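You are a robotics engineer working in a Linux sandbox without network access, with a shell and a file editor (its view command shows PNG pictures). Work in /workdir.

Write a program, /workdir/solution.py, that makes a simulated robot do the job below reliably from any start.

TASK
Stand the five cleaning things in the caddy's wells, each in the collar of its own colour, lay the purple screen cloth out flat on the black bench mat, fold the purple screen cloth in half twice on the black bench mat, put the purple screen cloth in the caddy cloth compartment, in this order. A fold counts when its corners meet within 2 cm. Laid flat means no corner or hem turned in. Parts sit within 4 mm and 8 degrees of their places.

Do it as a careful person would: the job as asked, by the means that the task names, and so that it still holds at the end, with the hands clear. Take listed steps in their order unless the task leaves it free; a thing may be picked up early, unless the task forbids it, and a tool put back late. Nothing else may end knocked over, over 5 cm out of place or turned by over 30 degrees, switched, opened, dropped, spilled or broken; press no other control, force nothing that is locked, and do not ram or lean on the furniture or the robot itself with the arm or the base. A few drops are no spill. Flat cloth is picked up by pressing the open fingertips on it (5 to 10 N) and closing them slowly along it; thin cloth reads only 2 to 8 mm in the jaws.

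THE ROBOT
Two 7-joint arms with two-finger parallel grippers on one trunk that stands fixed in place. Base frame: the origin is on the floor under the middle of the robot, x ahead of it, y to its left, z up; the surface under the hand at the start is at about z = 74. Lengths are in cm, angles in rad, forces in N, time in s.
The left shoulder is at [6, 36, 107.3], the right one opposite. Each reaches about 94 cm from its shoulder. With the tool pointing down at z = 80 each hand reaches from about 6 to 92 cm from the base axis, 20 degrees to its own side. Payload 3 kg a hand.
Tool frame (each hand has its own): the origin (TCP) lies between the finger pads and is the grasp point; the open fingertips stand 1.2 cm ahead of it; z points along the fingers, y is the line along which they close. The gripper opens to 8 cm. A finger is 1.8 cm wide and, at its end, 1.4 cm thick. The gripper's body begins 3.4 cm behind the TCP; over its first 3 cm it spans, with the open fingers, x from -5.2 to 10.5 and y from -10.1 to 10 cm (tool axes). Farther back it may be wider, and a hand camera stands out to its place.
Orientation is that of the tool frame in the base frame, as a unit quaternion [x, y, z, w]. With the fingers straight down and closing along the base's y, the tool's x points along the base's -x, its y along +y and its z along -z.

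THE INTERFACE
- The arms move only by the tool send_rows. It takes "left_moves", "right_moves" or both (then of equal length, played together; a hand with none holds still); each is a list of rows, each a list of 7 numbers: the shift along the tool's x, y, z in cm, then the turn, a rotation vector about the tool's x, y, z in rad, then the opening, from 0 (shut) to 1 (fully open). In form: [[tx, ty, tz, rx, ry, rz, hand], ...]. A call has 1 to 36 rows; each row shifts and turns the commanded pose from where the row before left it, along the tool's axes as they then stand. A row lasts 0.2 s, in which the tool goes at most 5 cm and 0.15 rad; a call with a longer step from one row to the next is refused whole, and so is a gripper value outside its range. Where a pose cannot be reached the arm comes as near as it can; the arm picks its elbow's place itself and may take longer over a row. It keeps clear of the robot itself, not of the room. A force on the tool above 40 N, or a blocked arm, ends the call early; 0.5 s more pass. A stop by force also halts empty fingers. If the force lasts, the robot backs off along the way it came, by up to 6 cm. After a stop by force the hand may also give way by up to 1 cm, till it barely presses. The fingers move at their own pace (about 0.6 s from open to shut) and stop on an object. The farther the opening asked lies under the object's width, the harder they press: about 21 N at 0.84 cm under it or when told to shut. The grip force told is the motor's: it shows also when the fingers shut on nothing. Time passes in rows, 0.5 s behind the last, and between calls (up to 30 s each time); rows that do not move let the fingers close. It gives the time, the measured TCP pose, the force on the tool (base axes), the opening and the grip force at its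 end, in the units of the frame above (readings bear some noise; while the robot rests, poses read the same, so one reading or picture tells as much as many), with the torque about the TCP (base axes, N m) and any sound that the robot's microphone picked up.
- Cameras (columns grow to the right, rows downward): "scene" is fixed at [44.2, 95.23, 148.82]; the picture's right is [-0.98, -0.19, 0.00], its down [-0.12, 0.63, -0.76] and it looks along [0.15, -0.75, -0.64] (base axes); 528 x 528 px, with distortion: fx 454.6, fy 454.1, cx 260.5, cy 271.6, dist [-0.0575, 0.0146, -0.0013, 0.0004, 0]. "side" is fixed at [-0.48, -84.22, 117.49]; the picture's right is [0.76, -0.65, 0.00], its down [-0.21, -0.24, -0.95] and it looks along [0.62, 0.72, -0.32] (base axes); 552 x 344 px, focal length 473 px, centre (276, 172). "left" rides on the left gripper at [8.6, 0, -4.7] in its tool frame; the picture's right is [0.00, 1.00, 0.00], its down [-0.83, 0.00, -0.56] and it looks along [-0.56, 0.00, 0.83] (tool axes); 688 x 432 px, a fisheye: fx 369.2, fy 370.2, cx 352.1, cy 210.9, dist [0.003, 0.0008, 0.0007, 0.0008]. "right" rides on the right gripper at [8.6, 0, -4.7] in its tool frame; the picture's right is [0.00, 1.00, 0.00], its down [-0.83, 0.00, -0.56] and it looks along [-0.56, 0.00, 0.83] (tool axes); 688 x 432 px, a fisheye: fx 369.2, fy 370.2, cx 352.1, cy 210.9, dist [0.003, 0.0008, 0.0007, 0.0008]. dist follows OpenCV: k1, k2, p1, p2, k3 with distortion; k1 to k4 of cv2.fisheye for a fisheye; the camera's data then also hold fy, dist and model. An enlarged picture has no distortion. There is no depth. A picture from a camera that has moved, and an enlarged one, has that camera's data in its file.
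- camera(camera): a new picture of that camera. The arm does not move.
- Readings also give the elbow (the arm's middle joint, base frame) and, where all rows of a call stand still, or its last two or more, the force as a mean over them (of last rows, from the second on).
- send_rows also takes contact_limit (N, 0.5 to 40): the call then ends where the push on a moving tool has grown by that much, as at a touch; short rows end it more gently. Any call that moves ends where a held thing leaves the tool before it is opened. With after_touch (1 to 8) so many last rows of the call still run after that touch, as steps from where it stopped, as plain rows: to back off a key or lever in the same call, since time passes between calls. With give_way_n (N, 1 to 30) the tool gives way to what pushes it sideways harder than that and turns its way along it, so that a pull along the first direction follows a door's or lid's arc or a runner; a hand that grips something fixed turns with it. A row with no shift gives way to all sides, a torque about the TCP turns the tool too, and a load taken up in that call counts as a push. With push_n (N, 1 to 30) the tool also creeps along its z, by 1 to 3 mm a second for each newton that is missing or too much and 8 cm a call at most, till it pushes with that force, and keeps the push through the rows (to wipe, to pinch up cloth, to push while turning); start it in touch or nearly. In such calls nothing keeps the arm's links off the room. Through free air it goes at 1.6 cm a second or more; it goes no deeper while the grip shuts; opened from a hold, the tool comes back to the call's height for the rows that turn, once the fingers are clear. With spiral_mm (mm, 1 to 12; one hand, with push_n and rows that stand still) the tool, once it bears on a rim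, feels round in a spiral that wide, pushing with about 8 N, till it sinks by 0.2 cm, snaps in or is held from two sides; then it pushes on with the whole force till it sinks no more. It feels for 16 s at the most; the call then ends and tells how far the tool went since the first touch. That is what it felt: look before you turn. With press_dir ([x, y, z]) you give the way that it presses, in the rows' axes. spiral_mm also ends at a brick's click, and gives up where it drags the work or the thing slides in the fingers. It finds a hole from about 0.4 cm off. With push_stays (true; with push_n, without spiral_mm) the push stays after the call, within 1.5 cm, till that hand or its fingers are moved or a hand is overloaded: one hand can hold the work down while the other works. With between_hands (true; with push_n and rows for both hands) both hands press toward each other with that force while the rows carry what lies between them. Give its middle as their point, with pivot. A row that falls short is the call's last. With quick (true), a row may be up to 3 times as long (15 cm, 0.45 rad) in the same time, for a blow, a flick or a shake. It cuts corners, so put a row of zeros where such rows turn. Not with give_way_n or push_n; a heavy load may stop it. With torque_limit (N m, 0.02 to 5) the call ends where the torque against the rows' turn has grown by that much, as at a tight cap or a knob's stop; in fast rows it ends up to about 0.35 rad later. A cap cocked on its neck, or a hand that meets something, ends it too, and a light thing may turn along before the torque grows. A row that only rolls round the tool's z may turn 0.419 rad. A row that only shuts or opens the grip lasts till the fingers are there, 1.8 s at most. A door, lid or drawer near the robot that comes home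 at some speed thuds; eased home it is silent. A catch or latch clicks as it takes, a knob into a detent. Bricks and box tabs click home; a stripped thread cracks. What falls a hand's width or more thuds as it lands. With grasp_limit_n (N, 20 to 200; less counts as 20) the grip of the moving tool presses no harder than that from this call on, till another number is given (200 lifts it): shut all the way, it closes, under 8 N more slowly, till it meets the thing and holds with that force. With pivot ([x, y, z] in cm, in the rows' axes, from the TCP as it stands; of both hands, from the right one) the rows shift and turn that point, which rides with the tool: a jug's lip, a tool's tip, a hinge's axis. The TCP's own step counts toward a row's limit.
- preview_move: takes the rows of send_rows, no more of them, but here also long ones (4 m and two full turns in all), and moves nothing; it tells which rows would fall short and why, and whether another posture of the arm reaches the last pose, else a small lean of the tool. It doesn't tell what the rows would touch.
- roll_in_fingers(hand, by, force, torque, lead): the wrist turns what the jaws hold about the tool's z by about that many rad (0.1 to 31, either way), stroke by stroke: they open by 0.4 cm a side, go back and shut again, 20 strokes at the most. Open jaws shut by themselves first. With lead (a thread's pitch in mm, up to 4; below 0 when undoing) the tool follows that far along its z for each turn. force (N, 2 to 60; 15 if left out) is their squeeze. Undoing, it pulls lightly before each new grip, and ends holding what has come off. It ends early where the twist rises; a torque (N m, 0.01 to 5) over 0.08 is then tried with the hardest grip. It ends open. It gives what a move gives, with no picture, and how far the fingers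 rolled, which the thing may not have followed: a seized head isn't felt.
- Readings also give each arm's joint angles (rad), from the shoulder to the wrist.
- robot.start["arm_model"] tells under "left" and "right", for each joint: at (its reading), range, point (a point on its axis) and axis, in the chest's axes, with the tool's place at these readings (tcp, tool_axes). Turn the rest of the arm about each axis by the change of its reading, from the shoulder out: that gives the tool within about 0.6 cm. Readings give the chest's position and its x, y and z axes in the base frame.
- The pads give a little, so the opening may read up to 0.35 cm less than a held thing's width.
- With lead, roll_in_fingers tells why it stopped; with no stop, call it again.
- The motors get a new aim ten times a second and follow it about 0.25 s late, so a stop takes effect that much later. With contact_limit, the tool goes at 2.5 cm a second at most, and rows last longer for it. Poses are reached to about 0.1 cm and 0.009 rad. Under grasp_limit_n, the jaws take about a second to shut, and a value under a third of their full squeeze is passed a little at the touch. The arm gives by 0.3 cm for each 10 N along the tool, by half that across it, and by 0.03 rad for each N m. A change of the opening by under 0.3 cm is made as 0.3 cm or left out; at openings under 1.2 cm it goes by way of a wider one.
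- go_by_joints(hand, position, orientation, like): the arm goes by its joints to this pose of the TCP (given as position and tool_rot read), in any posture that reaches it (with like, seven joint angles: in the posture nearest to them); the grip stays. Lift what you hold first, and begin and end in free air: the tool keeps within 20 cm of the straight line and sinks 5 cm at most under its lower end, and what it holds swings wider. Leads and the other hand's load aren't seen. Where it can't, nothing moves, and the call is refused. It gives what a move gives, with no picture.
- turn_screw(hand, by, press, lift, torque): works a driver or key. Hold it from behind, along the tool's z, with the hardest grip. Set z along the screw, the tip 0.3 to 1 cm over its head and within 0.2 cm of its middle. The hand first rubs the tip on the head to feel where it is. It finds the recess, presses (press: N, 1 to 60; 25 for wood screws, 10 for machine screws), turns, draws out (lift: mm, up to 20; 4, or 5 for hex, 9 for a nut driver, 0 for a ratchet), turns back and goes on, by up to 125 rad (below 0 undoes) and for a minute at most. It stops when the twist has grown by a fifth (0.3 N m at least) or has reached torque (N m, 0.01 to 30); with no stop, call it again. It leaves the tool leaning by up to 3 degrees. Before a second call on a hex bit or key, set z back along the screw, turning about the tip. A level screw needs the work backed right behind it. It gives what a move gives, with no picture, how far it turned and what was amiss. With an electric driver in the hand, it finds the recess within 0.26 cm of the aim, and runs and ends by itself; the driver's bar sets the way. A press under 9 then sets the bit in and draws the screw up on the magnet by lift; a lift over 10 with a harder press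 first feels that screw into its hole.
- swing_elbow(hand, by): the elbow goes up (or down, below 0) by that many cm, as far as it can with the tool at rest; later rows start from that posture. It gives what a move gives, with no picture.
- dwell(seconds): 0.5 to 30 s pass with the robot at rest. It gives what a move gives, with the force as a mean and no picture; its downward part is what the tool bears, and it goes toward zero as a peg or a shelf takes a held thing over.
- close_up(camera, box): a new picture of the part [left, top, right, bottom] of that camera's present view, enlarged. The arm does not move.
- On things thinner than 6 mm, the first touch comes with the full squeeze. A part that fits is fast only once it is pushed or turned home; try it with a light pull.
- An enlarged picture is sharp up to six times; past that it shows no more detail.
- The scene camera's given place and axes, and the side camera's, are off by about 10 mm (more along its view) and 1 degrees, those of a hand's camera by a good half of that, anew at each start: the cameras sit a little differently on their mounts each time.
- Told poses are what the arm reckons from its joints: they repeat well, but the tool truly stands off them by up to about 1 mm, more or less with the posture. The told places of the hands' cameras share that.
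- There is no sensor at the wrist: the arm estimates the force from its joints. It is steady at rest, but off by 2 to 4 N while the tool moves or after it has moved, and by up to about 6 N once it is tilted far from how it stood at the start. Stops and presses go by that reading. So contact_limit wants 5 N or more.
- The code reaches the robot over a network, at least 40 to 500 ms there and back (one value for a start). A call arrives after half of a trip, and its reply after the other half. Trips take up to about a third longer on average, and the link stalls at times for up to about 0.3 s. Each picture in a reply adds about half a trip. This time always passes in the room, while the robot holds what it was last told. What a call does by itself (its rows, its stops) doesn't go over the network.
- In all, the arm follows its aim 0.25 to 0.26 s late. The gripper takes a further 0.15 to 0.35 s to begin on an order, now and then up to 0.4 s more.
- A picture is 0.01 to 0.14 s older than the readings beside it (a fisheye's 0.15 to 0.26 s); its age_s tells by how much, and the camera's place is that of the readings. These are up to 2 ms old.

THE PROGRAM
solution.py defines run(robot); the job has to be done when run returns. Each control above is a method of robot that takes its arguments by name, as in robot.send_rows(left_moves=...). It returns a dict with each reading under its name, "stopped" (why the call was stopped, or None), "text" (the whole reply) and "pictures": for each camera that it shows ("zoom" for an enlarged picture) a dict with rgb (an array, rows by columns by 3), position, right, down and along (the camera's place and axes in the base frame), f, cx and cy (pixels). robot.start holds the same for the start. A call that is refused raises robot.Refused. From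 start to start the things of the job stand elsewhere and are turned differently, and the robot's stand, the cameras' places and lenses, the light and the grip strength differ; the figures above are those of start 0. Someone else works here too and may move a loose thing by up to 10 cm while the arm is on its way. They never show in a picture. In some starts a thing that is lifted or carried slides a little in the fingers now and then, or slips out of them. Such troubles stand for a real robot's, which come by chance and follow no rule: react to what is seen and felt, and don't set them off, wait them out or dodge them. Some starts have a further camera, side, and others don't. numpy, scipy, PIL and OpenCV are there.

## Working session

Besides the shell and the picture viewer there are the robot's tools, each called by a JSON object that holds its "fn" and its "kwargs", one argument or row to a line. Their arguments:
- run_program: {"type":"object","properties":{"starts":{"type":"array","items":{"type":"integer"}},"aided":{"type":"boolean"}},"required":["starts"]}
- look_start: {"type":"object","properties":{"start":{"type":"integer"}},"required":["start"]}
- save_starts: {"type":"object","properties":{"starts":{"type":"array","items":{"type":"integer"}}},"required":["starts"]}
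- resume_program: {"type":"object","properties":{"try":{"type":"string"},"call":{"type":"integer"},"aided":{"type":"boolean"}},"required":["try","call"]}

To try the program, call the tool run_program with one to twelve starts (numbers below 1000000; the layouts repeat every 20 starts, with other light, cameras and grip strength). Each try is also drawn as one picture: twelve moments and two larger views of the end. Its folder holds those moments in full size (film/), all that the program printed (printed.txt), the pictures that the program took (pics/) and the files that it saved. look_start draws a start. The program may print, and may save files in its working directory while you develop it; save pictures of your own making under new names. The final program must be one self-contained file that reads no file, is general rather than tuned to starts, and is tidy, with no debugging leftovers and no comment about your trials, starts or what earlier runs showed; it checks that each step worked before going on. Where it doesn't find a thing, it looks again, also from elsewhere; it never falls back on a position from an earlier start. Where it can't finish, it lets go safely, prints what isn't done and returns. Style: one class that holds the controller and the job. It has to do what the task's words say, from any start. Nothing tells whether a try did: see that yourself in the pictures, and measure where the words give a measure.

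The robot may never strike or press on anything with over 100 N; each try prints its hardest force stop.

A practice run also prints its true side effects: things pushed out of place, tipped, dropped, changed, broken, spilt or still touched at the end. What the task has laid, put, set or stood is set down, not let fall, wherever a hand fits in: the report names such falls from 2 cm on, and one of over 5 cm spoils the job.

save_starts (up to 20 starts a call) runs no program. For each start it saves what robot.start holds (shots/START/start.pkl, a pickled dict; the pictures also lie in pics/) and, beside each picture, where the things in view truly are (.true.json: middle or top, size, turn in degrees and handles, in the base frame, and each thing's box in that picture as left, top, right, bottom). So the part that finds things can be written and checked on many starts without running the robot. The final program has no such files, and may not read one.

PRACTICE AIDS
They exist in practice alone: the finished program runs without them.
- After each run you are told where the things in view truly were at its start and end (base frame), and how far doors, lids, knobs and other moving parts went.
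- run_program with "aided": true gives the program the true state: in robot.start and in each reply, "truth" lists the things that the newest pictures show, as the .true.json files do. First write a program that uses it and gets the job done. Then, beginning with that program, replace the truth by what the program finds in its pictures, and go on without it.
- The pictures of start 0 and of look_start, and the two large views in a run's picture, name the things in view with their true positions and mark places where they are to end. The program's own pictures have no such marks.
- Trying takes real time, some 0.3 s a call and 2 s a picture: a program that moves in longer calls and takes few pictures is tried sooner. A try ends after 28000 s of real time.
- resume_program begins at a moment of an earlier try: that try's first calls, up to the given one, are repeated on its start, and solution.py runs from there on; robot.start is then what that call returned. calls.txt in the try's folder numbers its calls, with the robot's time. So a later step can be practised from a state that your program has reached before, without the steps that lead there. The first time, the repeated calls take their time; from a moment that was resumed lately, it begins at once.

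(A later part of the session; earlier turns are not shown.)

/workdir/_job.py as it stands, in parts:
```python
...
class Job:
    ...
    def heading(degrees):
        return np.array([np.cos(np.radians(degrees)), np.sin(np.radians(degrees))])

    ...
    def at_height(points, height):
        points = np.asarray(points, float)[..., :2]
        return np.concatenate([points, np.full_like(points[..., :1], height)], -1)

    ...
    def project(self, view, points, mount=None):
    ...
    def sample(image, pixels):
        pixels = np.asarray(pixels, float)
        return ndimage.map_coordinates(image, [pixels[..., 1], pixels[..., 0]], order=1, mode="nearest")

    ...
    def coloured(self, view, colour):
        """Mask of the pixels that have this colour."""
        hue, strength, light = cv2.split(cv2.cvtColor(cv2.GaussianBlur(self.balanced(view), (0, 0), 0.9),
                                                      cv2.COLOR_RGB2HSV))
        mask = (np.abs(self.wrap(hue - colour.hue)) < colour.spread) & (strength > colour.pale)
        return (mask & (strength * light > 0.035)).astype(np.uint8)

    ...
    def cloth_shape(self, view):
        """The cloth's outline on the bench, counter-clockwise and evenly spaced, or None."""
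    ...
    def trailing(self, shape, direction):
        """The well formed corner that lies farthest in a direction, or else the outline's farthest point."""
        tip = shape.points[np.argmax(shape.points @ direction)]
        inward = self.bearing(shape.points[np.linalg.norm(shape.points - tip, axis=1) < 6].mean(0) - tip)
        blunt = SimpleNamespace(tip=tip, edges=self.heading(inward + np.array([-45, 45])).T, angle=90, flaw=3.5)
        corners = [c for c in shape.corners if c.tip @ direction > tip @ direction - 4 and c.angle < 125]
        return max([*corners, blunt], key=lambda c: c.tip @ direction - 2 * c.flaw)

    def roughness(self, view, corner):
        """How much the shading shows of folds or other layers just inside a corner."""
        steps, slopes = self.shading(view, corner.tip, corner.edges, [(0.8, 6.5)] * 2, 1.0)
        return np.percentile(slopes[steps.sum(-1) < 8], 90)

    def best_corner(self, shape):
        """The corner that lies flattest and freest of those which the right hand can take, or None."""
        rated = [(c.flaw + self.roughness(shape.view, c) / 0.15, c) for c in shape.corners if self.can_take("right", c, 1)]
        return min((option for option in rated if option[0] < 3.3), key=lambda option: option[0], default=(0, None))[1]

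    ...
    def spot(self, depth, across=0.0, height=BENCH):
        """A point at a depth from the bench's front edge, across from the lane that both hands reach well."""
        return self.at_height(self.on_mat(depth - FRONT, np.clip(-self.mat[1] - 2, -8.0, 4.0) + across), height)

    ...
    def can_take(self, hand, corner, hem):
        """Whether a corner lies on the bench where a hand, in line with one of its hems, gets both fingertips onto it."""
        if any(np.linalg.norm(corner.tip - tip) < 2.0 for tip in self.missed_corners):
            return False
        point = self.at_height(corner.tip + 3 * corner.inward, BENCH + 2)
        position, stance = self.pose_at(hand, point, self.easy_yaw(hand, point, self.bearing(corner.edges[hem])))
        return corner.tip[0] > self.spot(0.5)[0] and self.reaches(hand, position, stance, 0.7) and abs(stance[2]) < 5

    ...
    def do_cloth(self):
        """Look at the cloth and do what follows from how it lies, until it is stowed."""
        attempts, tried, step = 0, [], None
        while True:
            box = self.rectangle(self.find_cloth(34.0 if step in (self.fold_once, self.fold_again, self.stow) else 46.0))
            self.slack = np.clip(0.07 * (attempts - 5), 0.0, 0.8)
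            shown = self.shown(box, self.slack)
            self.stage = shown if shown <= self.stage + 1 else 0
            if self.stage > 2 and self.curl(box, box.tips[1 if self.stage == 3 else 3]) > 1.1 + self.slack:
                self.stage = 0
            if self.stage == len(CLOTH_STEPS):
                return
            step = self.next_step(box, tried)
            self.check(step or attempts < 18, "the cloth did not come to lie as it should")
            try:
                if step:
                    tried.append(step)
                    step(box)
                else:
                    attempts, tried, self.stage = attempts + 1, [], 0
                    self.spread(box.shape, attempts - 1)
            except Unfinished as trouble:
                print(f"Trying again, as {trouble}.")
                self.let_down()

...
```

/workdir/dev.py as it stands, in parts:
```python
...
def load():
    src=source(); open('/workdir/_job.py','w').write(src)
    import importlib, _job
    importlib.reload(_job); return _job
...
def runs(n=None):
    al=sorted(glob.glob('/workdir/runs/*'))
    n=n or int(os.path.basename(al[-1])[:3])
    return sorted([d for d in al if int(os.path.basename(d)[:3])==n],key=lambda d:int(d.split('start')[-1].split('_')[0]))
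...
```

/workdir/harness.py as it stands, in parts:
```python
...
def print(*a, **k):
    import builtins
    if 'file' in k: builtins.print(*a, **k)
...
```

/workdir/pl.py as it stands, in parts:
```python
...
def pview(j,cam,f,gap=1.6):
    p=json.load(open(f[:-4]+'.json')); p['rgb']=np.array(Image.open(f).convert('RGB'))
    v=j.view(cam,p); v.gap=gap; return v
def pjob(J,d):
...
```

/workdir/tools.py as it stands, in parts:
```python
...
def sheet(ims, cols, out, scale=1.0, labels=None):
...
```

View /workdir/v/a.png

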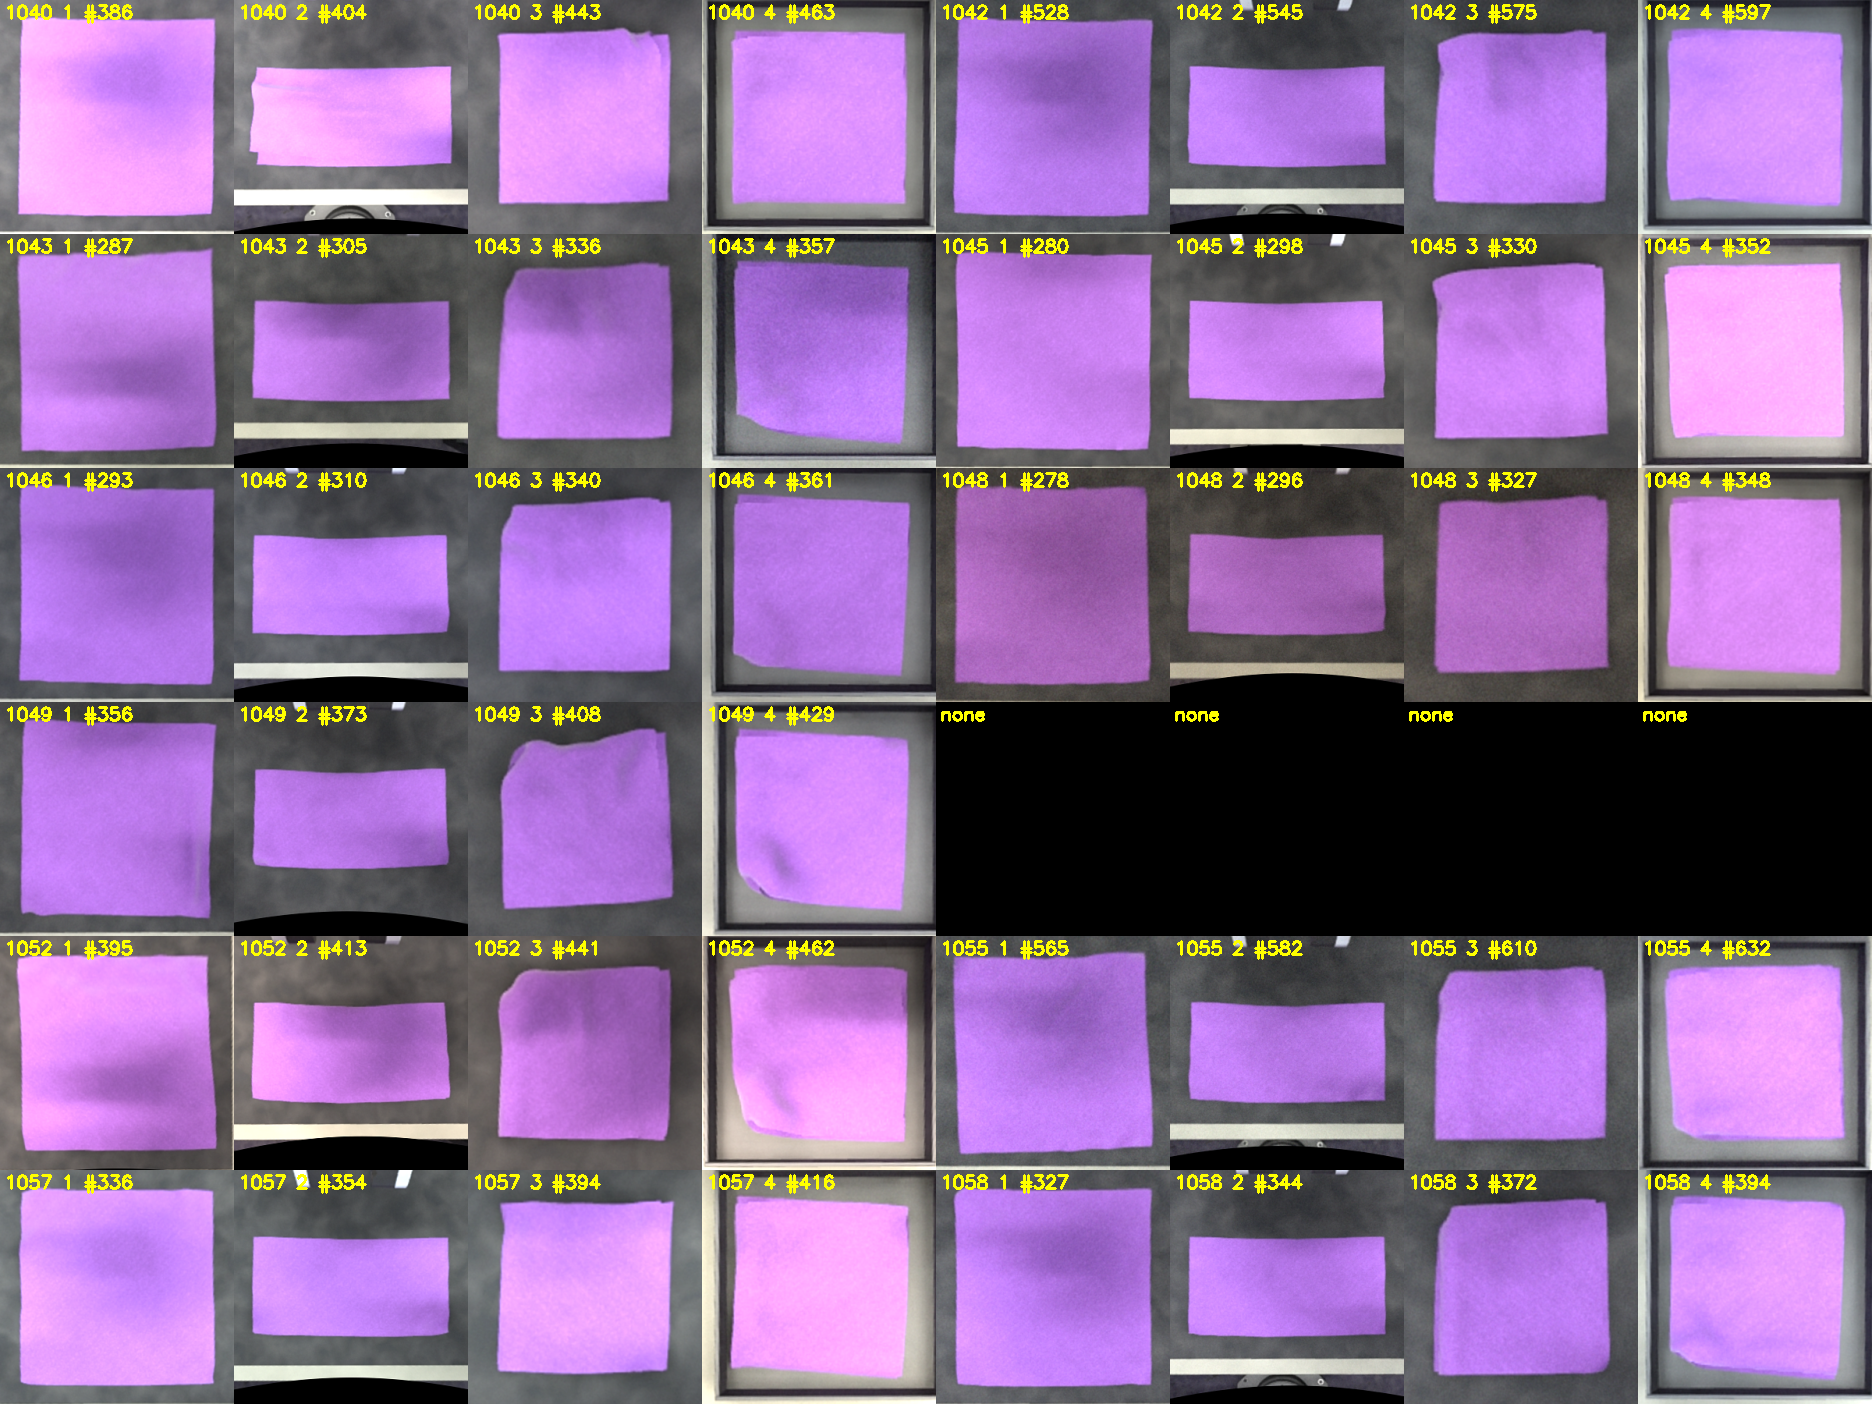

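```bash
cd /workdir && for r in 064 068 070; do for d in runs/${r}_*; do echo "$d: $(wc -l < $d/calls.txt) $(tail -1 $d/calls.txt | cut -c1-60)"; sed 's/Trying again, as //' $d/printed.txt | cut -c1-70 | uniq -c | head -30; done; done
```

```text
runs/064_start1000: 340 340 801.9 s send_rows
      1 the opposite corner did not lie free.
runs/064_start1001: 361 361 848.0 s send_rows
      2 the opposite corner did not lie free.
runs/064_start1003: 313 313 677.0 s send_rows
runs/064_start1005: 329 329 655.3 s send_rows
      1 no neighbouring corner lay free.
runs/064_start1006: 399 399 908.0 s send_rows
runs/064_start1008: 319 319 725.0 s send_rows
runs/064_start1011: 437 437 996.7 s send_rows
runs/064_start1015: 479 479 1155.4 s send_rows
      1 the opposite corner did not lie free.
runs/064_start1016: 509 509 1320.3 s send_rows
      1 the opposite corner did not lie free.
runs/064_start1017: 371 371 798.6 s send_rows
      1 the cloth was not held by opposite corners.
runs/064_start1018: 302 302 618.6 s send_rows
runs/064_start1019: 737 737 1695.5 s send_rows
      1 the opposite corner did not lie free.
      2 the lower layer could not be bared.
      2 the opposite corner did not lie free.
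runs/068_start1020: 535 535 1209.0 s send_rows
      1 the cloth's corner could not be pinched.
      1 no neighbouring corner lay free.
runs/068_start1021: 331 331 786.2 s send_rows
runs/068_start1022: 300 300 651.3 s send_rows
runs/068_start1024: 396 396 862.1 s send_rows
      1 the opposite corner did not lie free.
runs/068_start1027: 312 312 656.5 s send_rows
runs/068_start1029: 304 304 622.6 s send_rows
runs/068_start1030: 323 323 720.5 s send_rows
      1 no neighbouring corner lay free.
runs/068_start1032: 320 320 667.3 s send_rows
runs/068_start1033: 498 498 1130.8 s send_rows
      2 the opposite corner did not lie free.
      1 the cloth's corner was not where it had been seen.
runs/068_start1034: 417 417 965.9 s send_rows
runs/068_start1036: 316 316 636.5 s send_rows
runs/068_start1039: 337 337 808.2 s send_rows
runs/070_start1040: 415 415 892.0 s send_rows
runs/070_start1042: 541 541 1288.1 s send_rows
runs/070_start1043: 314 314 665.8 s send_rows
runs/070_start1045: 309 309 692.2 s send_rows
runs/070_start1046: 318 318 708.8 s send_rows
runs/070_start1048: 306 306 650.4 s send_rows
runs/070_start1049: 382 382 833.1 s send_rows
      1 the cloth's corner was not where it had been seen.
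      1 the cloth was not held by opposite corners.
runs/070_start1051: 856 856 2220.1 s go_by_joints
      1 the cloth did not hang open.
      3 the opposite corner did not lie free.
      1 the cloth was lost on the way.
      1 the opposite corner did not lie free.
      1 the folded cloth could not be pinched.
      4 the opposite corner did not lie free.
      1 the cloth's corner was not where it had been seen.
      1 the opposite corner did not lie free.
      1 the cloth did not hang open.
      1 the opposite corner did not lie free.
      1 the cloth was lost on the way.
      1 no neighbouring corner lay free.
      1 Stopped because the cloth did not come to lie as it should. Not done: 
runs/070_start1052: 413 413 1017.1 s send_rows
      1 the cloth did not hang open.
      1 the opposite corner did not lie free.
runs/070_start1055: 577 577 1423.8 s send_rows
      4 the opposite corner did not lie free.
runs/070_start1057: 370 370 773.6 s send_rows
runs/070_start1058: 349 349 773.2 s send_rows
```

```bash
cd /workdir && cat harness.py exp10.py exp12.py seq.py pl.py chain.py rng.py | head -330
```

```text
# ---- dev harness
import pickle, time, sys
class Dev(Job):
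    def __init__(s, robot):
        s.logf = open('log.txt', 'w'); s.k = 0; s.calls = 0
        robot.start.setdefault('arm_model', pickle.load(open('/workdir/shots/0/start.pkl', 'rb'))['arm_model'])
        super().__init__(robot)
    def restore(s, path):
        d = pickle.load(open('/workdir/runs/' + path + '.pkl', 'rb'))
        s.mount, s.mat, s.balance, s.caddy = d['mount'], d['mat'], d['balance'], d['caddy']
        for h in HANDS:
            if s.width(h) < 0.6: s.opening[h] = 0.0
    def log(s, *a):
        a = [np.round(x, 2).tolist() if isinstance(x, np.ndarray) and x.dtype != object else round(float(x), 2) if isinstance(x, (float, np.floating)) else x for x in a]
        print(f"[{s.calls} t{s.state['time']:.0f}]", *a, file=s.logf, flush=True)
    def call(s, name, **kw):
        s.calls += 1
        if s.state['time'] > getattr(s, 'cap', 1250): raise KeyError('time cap')
        r = super().call(name, **kw)
        if r.get('stopped') and 'as much as was asked' not in r['stopped']: s.log('STOP', r['stopped'][:130])
        odd = [l[:160] for l in r['text'].split('\n') if 'short' in l]
        if odd and name != 'preview_move': s.log('NOTE', odd)
        return r
    def look(s, camera, name=None):
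        return s.keep(super().look(camera), camera, name)
    def zoom(s, camera, box, name):
        return s.keep(s.view(camera, s.call('close_up', camera=camera, box=box)['pictures']['zoom']), camera, name)
    def snap(s, name, centre=None, half=26, camera='scene'):
        if not hasattr(s, 'fixed'): s.fixed = {}
        if camera not in s.fixed: s.fixed[camera] = Job.look(s, camera)
        v = s.fixed[camera]; c = s.spot(21, 0, 78.0) if centre is None else np.array(centre, float)
        u = s.project(v, c); r = half * v.focal[0] / np.linalg.norm(c - v.origin)
        H, W = v.rgb.shape[:2]
        s.zoom(camera, [int(max(0, u[0] - r)), int(max(0, u[1] - r * .63)), int(min(W, u[0] + r)), int(min(H, u[1] + r * .63))], name)
    def keep(s, v, camera, name):
        d = dict(vars(v)); d['state'] = {k: x for k, x in s.state.items() if k not in ('pictures', 'text', 'arm_model')}
        d['mount'] = {h: m.copy() for h, m in s.mount.items()}; d['mat'] = s.mat; d['balance'] = s.balance; d['caddy'] = s.caddy
        rgb = d.pop('rgb'); d['png'] = cv2.imencode('.png', rgb)[1]
        d['call'] = s.calls
        pickle.dump(d, open((name or f'v{s.calls:03d}_{camera}') + '.pkl', 'wb'))
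        return v
    def truth(s, key):
        for t in s.state.get('truth', []):
            if key in t['name']: return t
    def cl(s, tag=''):
        t = s.truth('purple')
        if t: s.log('   cloth', tag, t['own_corners'], t.get('lies_open'), t.get('top_z')); return np.array(t['own_corners'])
    def st(s, tag=''):
        s.log(tag, *[x for h in HANDS for x in (h[0], s.position(h), s.width(h), s.force(h))])
    def pose_truth(s, name):
        t = s.truth(name)
        return t and (t['centre'], t['tilt'])
    def pick(s, hand, name, stance):
        f = s.seen[name].foot; up = s.seen[name].standing
        r = super().pick(hand, name, stance)
        s.log('PICK', hand, name[:3], 'up' if up else 'LYING', np.round(stance), f, '->', r and 'ok', 'w', s.width(hand), '' if r else s.pose_truth(name))
        return r
    def check_grip(s, hand, held, view):
        f0 = held.foot.copy(); r = super().check_grip(hand, held, view)
        ax = s.orientation(hand); foot = s.position(hand) + ax @ held.foot; axis = ax @ held.axis
        t = s.truth(held.name); c = foot + axis * THINGS[held.name].shape[-1][0] / 2
        if not r or np.linalg.norm(held.foot - f0) > 0.4 or (t and np.linalg.norm(c - t['centre']) > 0.25):
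            s.log('  grip', r, 'moved', held.foot - f0, 'axis', axis, 'centre', c, 'w', s.width(hand), s.pose_truth(held.name))
        return r
    def fit_caddy(s, view, *a):
        c = s.caddy; r = super().fit_caddy(view, *a)
        if not r or (not a and np.linalg.norm(s.well(THINGS['green polish jar']) - s.well(THINGS['green polish jar'], c)) > 0.2): s.log('  caddy', r, s.caddy)
        return r
    def lower(s, hand, held, level, step):
        r = super().lower(hand, held, level, step)
        if r > level + 0.75: s.log('  lower', level, 'reached', r, s.force(hand))
        return r
    def carry(s, hand, held, route, stance):
        r = super().carry(hand, held, route, stance)
        if not r: s.log('  CARRY LOST', held.name, s.position(hand), s.width(hand))
        return r
    def insert(s, held):
        r = super().insert(held); s.log('INSERT', held.name[:3], r); return r
    def seated(s, view, thing):
        r = super().seated(view, thing)
        if not r: s.log('NOT SEATED', thing.hue)
        return r
    def search(s, name, near):
        if name not in s.seen: s.log('SEARCH', name[:3])
        return super().search(name, near)
    def shape_log(s, tag, sh):
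        s.log(tag, 'area', round(sh.area), [(np.round(c.tip, 1).tolist(), round(c.angle), round(float(c.flaw), 1)) for c in sh.corners if c.flaw < 3.5]); s.cl()
def tb():
    import traceback
    return ' | '.join(l.strip() for l in traceback.format_exc().split('\n')[-8:] if '~' not in l and '^' not in l)[-420:]
def traced(name, after=None):
    def f(s, *a, **k):
        r = getattr(Job, name)(s, *a, **k)
        if after: after(s, r, *a)
        return r
    setattr(Dev, name, f)

def corner_error(s, tip):
    t = s.truth('purple')
    return t and round(float(np.linalg.norm(np.array(t['own_corners'])[:, :2] - tip, axis=1).min()), 1)
def brief(s):
    t = s.truth('purple')
    if not t: return ''
    c = np.array(t['own_corners']); d = np.linalg.norm(c[:, None] - c, axis=2)
    return f"open {t.get('lies_open')} top {t.get('top_z')} d {np.round(np.sort(d[np.triu_indices(4, 1)]), 1).tolist()} z {c[:, 2].max()}"
def _has(s, *hands):
    r = Job.has_cloth(s, *hands)
    import inspect
    if inspect.stack()[1].function == 'nip' and (not r or inspect.stack()[3].function != 'take'):
        s.log('pinch ok' if r else 'pinch FAILED', *[x for h in hands for x in (h[0], s.width(h), s.state[h + '_gripper_force'])])
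    return r
Dev.has_cloth = _has
traced('trailing', lambda s, r, sh, d: s.log('  trailing', np.round(r.tip, 1).tolist(), round(r.angle), round(float(r.flaw), 1), 'dist', round(float(np.linalg.norm(r.tip - s.position('right')[:2])), 1), 'err', corner_error(s, r.tip)))
traced('stretch', lambda s, r, *a: s.log('  stretch', r, s.width('left'), s.width('right')))
def lowest(s):
    t = s.truth('purple')
    return t and np.round(np.sort(s.position('right')[2] - np.array(t['own_corners'])[:, 2])).astype(int).tolist()
def layered(s, tag, origin=None):
    # corners [outer-bottom, inner-bottom, inner-top, outer-top] as (along line, ahead, z), relative to the inner-bottom one
    t = s.truth('purple')
    if t and getattr(s, 'order', None) is not None:
        c = np.array(t['own_corners'])[s.order]
        s.log('  LAY4', tag, ' '.join('(%.1f %.1f %.1f)' % tuple(p) for p in c[[0, 2, 3]] - c[1]), 'max %.1f' % cdist(c, c).max())
def _fold_again(s, box):
    t = s.truth('purple'); s.order = None
    if t:
        c = np.array(t['own_corners']); k = np.argsort(c[:, 1]); r, l = k[:2], k[2:]
        s.order = [*r[np.argsort(-c[r, 2])], *l[np.argsort(c[l, 2])]]; layered(s, 'strip')
    Job.fold_again(s, box); s.log('FOLD_AGAIN done')
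def _withdraw(s):
    if s.apart() < 20: layered(s, 'held'); s.log('   widths', s.width('left'), s.width('right'), s.state['left_gripper_force'], s.state['right_gripper_force'])
    Job.withdraw(s)
Dev.withdraw = _withdraw
def _box(s, r, sh):
    if sh is getattr(s, 'lastshape', None): return
    s.lastshape = sh
    s.log('BOX', s.form(r), 'at', np.round(r.middle, 1), 'size', np.round(r.size, 1), 'fill', r.filled, 'gaps', np.round(r.gaps.ravel(), 1), '|', brief(s))
    if r.size.max() < 19: layered(s, 'box')
traced('rectangle', _box)
for _n in ('toss', 'hold_across', 'hold_along', 'smooth', 'take_hem', 'lay', 'draw_back', 'fold_once', 'fold_again', 'stow', 'stock_caddy'):
    traced(_n, lambda s, r, *a, _n=_n: s.log(_n.upper(), 'done'))
Dev.fold_again = _fold_again
def _check(s, condition, trouble):
    if not condition: s.log('TROUBLE', trouble)
    Job.check(condition, trouble)
Dev.check = _check
def print(*a, **k):
    import builtins
    if 'file' in k: builtins.print(*a, **k)
def runno():
    import os
    return int(os.path.basename(os.getcwd())[:3])
def startno():
    import os
    return int(os.getcwd().split('start')[-1].split('_')[0])

traced('hem_depth', lambda s, r, view, hem, inward: (s.log('  HEM', float(r), 'heel', float(((s.position('right') + s.orientation('right') @ HEEL)[:2] - hem) @ inward)), layered(s, 'push')))
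traced('push_back', lambda s, r, *a: s.log('  PUSH_BACK', r))
traced('stand_on_lower_layer', lambda s, r, *a: layered(s, 'rocked'))
traced('neat', lambda s, r, box, *a: s.log('  neat', r, s.waviness(box, -box.inward)))
for _n in ('turn', 'set_down'):
    traced(_n, lambda s, r, hand, held, _n=_n: s.log(_n.upper(), held.name[:3], s.stance(hand), s.width(hand), s.pose_truth(held.name)))
traced('give_up', lambda s, r, t: s.log('GAVE UP', t))
traced('roll_free', lambda s, r, hand, name, middle, *a: (Job.look(s, 'scene'), s.log('ROLL', name[:3], 'from', middle, s.pose_truth(name))))
traced('best_corner', lambda s, r, sh: s.log('  best', r and (np.round(r.tip, 1).tolist(), round(float(r.flaw), 1), round(float(s.roughness(sh.view, r)), 2), 'err', corner_error(s, r.tip)), len(sh.corners)))
def run(robot):
    j = Dev(robot); n = j.N = startno(); j.cap = 760
    try:
        j.survey(); j.locate_caddy(); j.cloth_place = j.on_mat(-3, -41)
        j.do_cloth(); j.log('DONE')
    except Exception as e:
        j.log(tb())
    j.log('END')
def _curl(s, box):
    t = s.truth('purple'); c = np.array(t['own_corners'])
    r = Job.curl(s, box)
    s.log('CURL', float(r), 'z', np.sort(c[:, 2]), 'dz', float(np.ptp(c[:, 2])), 'spread', float(cdist(c, c).max()), s.position('left'), np.round(s.stance('left')))
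    return min(r, 0.5)
Dev.curl = _curl
def run(robot):
    j = Dev(robot); n = j.N = startno(); j.cap = 760
    try:
        j.survey(); j.locate_caddy(); j.cloth_place = j.on_mat(-3, -41)
        j.do_cloth(); j.log('DONE'); j.cap = 900
        for d in (3.0, 2.4):
            box = j.rectangle(j.find_cloth(34.0))
            p = box.tips[3] - d * box.inward + (d + 0.5) * box.leftward
            poses = {'left': (j.at_height(p, BENCH + 2), (-45 if n % 2 else 45, 14, 0))}
            j.hover(poses, 3.0)
            j.go('left', j.at_height(p, BENCH + 4.5), step=1.5)
            j.go('left', j.at_height(p, BENCH + 1.8), step=0.5, options={'contact_limit': 6})
            j.send({'left': [[0.0] * 6 + [3 / 8]] * 2}, push_n=PRESS)
            j.gather(['left'], 3.0, (0, 0)); j.go('left', j.position('left') + 0.6 * UP, step=0.4); j.release('left', gap=2.5)
            box = j.rectangle(j.find_cloth(34.0)); j.log('TIDY', j.shown(box, 0)); j.curl(box)
    except Exception as e:
        j.log(tb())
    j.log('END')
import sys,re,dev
n=int(sys.argv[1])
for d in dev.runs(n):
    out=[]
    L=open(d+'/log.txt').read().split('\n')
    k=next((i for i,l in enumerate(L) if 'STOCK_CADDY' in l),-1)
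    for l in L[k+1:]:
        m=re.match(r'\[(\d+) t(\d+)\]\s+(.*)',l)
        if not m: continue
        c,t,x=m.groups()
        if x.startswith('trailing'):
            g=re.search(r'\] (\d+) ([\d.]+) dist ([\d.]+) err (\S+)',x); out.append(f"{float(g[3]):.0f}/{g[4]}")
        elif x.startswith('BOX'):
            g=re.search(r'open (\S+)',x); dd=re.search(r' d \[(.*?)\]',x); 
            out.append(f"\n  {c}:B{x[4]}({g and g[1]})" + (f"d{dd[1].split(', ')[-1] if x[4]=='3' else dd[1].split(', ')[1]}" if dd and x[4] in '23' else ''))
        elif x.startswith('stretch'): out.append('s'+x.split()[1][:4])
        elif x.startswith('TROUBLE'): out.append('!'+'_'.join(x.split()[-3:]))
        elif x.startswith('pinch F'): out.append('pf')
        elif x.startswith('STOP'): out.append('STOP40' if '40 N' in x else 'LOST' if 'left the tool' in x else 'BLOCK')
        elif x.endswith('done'): out.append(x.split()[0].lower())
        elif x.startswith(('DONE','END')): out.append(x+t)
    print(d.split('_')[-1],' '.join(out[:int(sys.argv[2]) if len(sys.argv)>2 else 999]).replace('\n  ','| '))
"""views and a calibrated Job from a plain run's pictures"""
from dev import *
def pviews(j,d):
    out={}
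    for f in sorted(glob.glob(d+'/pics/*.png'),key=lambda f:int(os.path.basename(f).split('_')[0])):
        k,cam=os.path.basename(f)[:-4].split('_')[:2]
        if cam in('left','right') and int(k)>0: out[int(k)]=(cam,f)
    return out
def pview(j,cam,f,gap=1.6):
    p=json.load(open(f[:-4]+'.json')); p['rgb']=np.array(Image.open(f).convert('RGB'))
    v=j.view(cam,p); v.gap=gap; return v
def pjob(J,d):
    j=J.Job(Fake(0)); pv=pviews(j,d); c=d+'/cal.pk'
    if os.path.exists(c): j.mat,j.mount,j.balance,j.caddy=pickle.load(open(c,'rb')); return j,pv
    it=iter(pv.values())
    j.look=lambda h: pview(j,*next(it),8.0)
    j.move=lambda *a,**k: None
    j.survey(); j.find_caddy(j.look('left'))
    pickle.dump((j.mat,j.mount,j.balance,j.caddy),open(c,'wb')); return j,pv
"""overview pictures of a plain run's cloth phase with what the program made of them"""
from pl import *
from tools import sheet
J=load(); n=int(sys.argv[1]); draw=len(sys.argv)>3
for d in runs(n):
    st=d.split('start')[-1]
    if st not in sys.argv[2].split(','): continue
    j,pv=pjob(J,d); out=[]; ims=[]; labs=[]; last=None
    for k,(cam,f) in pv.items():
        if k<170: continue
        v=pview(j,cam,f); z=v.origin[2]; sh=j.cloth_shape(v)
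        if not sh: continue
        if z<93 and cam=='left' and last is not None and abs(v.origin[2]-90.5)<0.6:
            jj=J.Job(Fake(0)); jj.__dict__.update(j.__dict__); jj.use=jj.travel=lambda *a:None; jj.look=lambda h:v
            out.append('curl %.2f'%jj.curl(last,last.tips[3 if last.middle[1]>j.mat[1]+30 else 1])); last=None; continue
        if z<100 or sh.sure.mean()<0.97: continue
        b=j.rectangle(sh); s=j.shown(b,0); form=j.form(b,0.8); stowed=b.middle[1]>j.mat[1]+30
        last=b if s>2 else None
        if form or stowed and sh.area>200:
            x=f'{k}:{"S" if stowed else "F"}{form}->{s}'
            if not s:
                x+=f' size {np.round(b.size,1)} fill {b.filled:.2f} gaps {np.round(b.gaps,1)}'
                if form==3 or stowed: x+=' wav %.2f ridge %.2f corner %.2f'%(j.waviness(b,-b.inward),j.ridges(b,b.middle,((-6.5,4.5),(-5.0,6.0)),2.9,98),j.ridges(b,b.tips[1],[(0.7,4.5)]*2,1.5,95))
            out.append(x)
        elif abs(z-120)<1.5: out.append(f'{k}:a{sh.area:.0f}')
        if draw and int(sys.argv[3])<=k<=int(sys.argv[4]):
            g=np.stack(np.meshgrid(np.linspace(26,-26,208),np.linspace(32,-45,308),indexing='ij'),-1)+j.spot(21)[:2]+([0,35] if stowed else [0,0])
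            u=j.project(v,j.at_height(g,74.1)).astype(np.float32).reshape(208,308,2)
            ims.append(cv2.remap(v.rgb,u[...,0],u[...,1],cv2.INTER_LINEAR)); labs.append(f'{k}{cam[0]} {z-74:.0f}')
    print(st,' | '.join(out))
    if draw: sheet(ims,6,'v/a.png',1,labs)
import sys,glob,os,numpy as np
from tools import sheet
from PIL import Image
d,a,b=sys.argv[1],int(sys.argv[2]),int(sys.argv[3]); ims=[];labs=[]
for f in sorted(glob.glob(f'runs/{d}/pics/*.png'),key=lambda f:int(os.path.basename(f).split('_')[0])):
    k=int(os.path.basename(f).split('_')[0])
    if a<=k<=b: ims.append(np.array(Image.open(f).convert('RGB'))); labs.append(os.path.basename(f))
sheet(ims,3,'v/a.png',0.8,labs)
```

```bash
cd /workdir && cat > rec.py <<'E'
"""recovery views of a plain run with the corners the program would choose"""
from pl import *
from tools import sheet
J=load(); n=int(sys.argv[1]); st=sys.argv[2]; a,b=int(sys.argv[3]),int(sys.argv[4])
d=[x for x in runs(n) if x.endswith('start'+st)][0]
j,pv=pjob(J,d); ims=[];labs=[]
S=5.0
for k,(cam,f) in pv.items():
    if not a<=k<=b: continue
    v=pview(j,cam,f); z=v.origin[2]; sh=j.cloth_shape(v)
    if not sh: continue
    c0=j.spot(20)[:2]+[0,-10]
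    if z<100:
        im=cv2.resize(v.rgb,(380,238),interpolation=cv2.INTER_AREA)
        ims.append(im); labs.append(f'{k}{cam[0]} close'); continue
    xs=np.linspace(23.8,-23.8,238); ys=np.linspace(38,-38,380)
    g=np.stack(np.meshgrid(xs,ys,indexing='ij'),-1)+c0
    u=j.project(v,j.at_height(g,74.1)).astype(np.float32).reshape(238,380,2)
    im=np.clip(cv2.remap(v.rgb,u[...,0],u[...,1],cv2.INTER_LINEAR)*1.2,0,255).astype(np.uint8)
    px=lambda p:(int(190-(p[1]-c0[1])*S),int(119-(p[0]-c0[0])*S))
    lab=f'{k}{cam[0]} {z-74:.0f} a{sh.area:.0f}'
    if abs(z-120)<1.5:
        for c in sh.corners:
            r=c.flaw+j.roughness(v,c)/0.15
            if r<5: cv2.putText(im,f'{r:.1f}',px(c.tip),0,0.4,(255,255,0) if j.can_take('right',c,1) else (255,80,80),1)
        c=j.best_corner(sh)
        if c: cv2.circle(im,px(c.tip),8,(0,255,0),1)
    else:
        c=j.trailing(sh,j.heading(90 if cam=='left' else -90)); cv2.circle(im,px(c.tip),8,(0,255,255),1)
        lab+=f' d{np.linalg.norm(c.tip-j.spot(17,-42)[:2]):.0f} f{c.flaw:.1f}'
    ims.append(im); labs.append(lab)
sheet(ims,5,'v/a.png',1,labs)
E
python3 rec.py 70 1051 250 530
```

```text
(no output)
```

View /workdir/v/a.png

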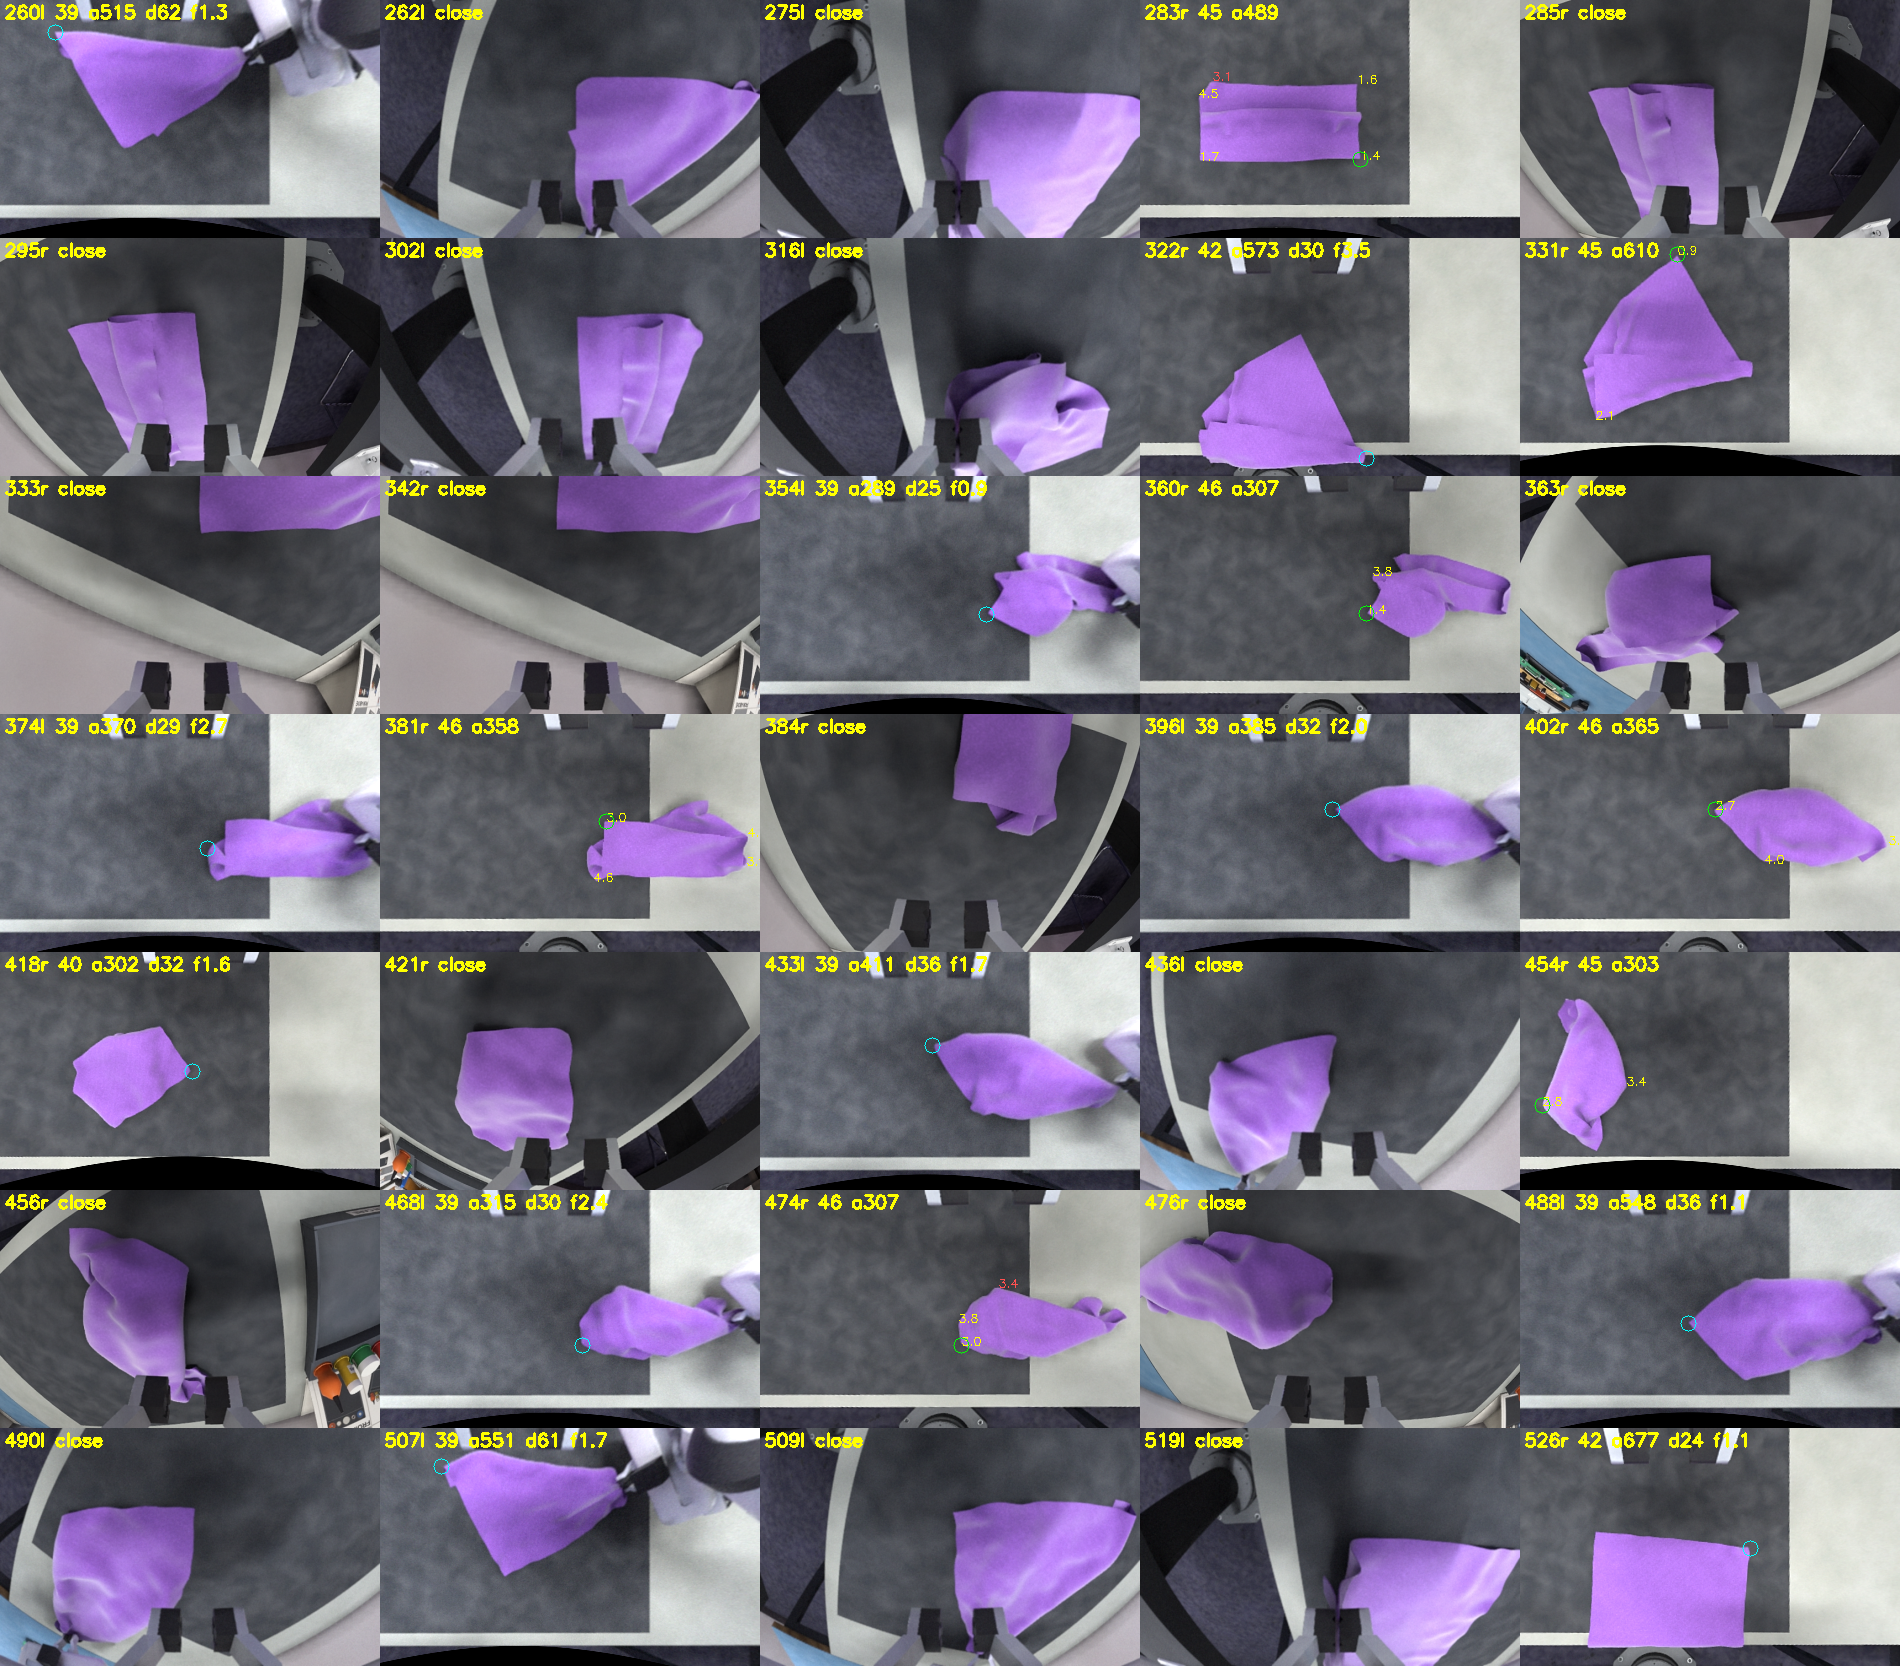

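```bash
cd /workdir && cat > hb.py <<'E'
"""the mid-lay views of plain runs with the band that is tested"""
from pl import *
from tools import sheet
J=load(); ims=[];labs=[]
for n in map(int,sys.argv[1:]):
  for d in runs(n):
    st=d.split('start')[-1]
    j,pv=pjob(J,d); keys=list(pv)
    for k,(cam,f) in pv.items():
        if k<170 or cam!='left': continue
        p=json.load(open(f[:-4]+'.json'))
        if not (85<p['position'][2]<88.5 and p['position'][0]<j.spot(9)[0] and p['along'][1]<-0.3): continue
        v=pview(j,cam,f,0.2)
        band=[j.spot(a,b) for a in (17,18,19) for b in range(-9,10)]
        u=j.project(v,band); m=j.coloured(v,J.PURPLE); s=np.mean(j.sample(m,u))
        print(st,k,round(float(s),2),end=' | ')
        if s<0.97:
            im=v.rgb.copy()
            cs,_=cv2.findContours(m,cv2.RETR_LIST,cv2.CHAIN_APPROX_NONE); cv2.drawContours(im,cs,-1,(255,255,0),1)
            for q in u: cv2.circle(im,(int(q[0]),int(q[1])),2,(0,255,0),-1)
            ims.append(im); labs.append(f'{st} {k} {s:.2f}')
sheet(ims,4,'v/a.png',0.68,labs)
E
python3 hb.py 64 68 70
```

```text
1000 295 0.96 | 1001 317 1.0 | 1003 267 1.0 | 1005 284 0.98 | 1006 364 1.0 | 1008 266 1.0 | 1011 258 1.0 | 1011 397 1.0 | 1015 276 1.0 | 1015 443 1.0 | 1016 254 1.0 | 1016 433 1.0 | 1016 476 0.98 | 1017 291 1.0 | 1017 334 1.0 | 1018 256 1.0 | 1019 287 1.0 | 1019 419 0.91 | 1019 593 0.89 | 1019 720 0.91 | 1020 256 0.88 | 1020 495 0.81 | 1021 253 1.0 | 1021 295 1.0 | 1022 256 1.0 | 1024 300 1.0 | 1024 341 0.98 | 1027 267 0.98 | 1029 257 1.0 | 1030 288 0.7 | 1032 274 0.89 | 1033 265 0.93 | 1033 466 0.88 | 1034 252 1.0 | 1034 290 1.0 | 1034 329 1.0 | 1034 386 1.0 | 1036 272 0.98 | 1039 259 1.0 | 1039 301 1.0 | 1040 260 0.93 | 1040 303 0.93 | 1040 365 0.93 | 1042 293 1.0 | 1042 467 1.0 |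 1042 511 1.0 | 1043 267 0.98 | 1045 260 0.89 | 1046 271 1.0 | 1048 257 1.0 | 1049 336 1.0 | 1051 275 0.63 | 1051 316 0.77 | 1051 519 0.93 | 1051 789 0.61 | 1052 301 0.54 | 1052 375 0.98 | 1055 283 0.96 | 1055 546 1.0 | 1057 267 1.0 | 1057 310 1.0 | 1058 251 1.0 | 1058 309 1.0 | 
```

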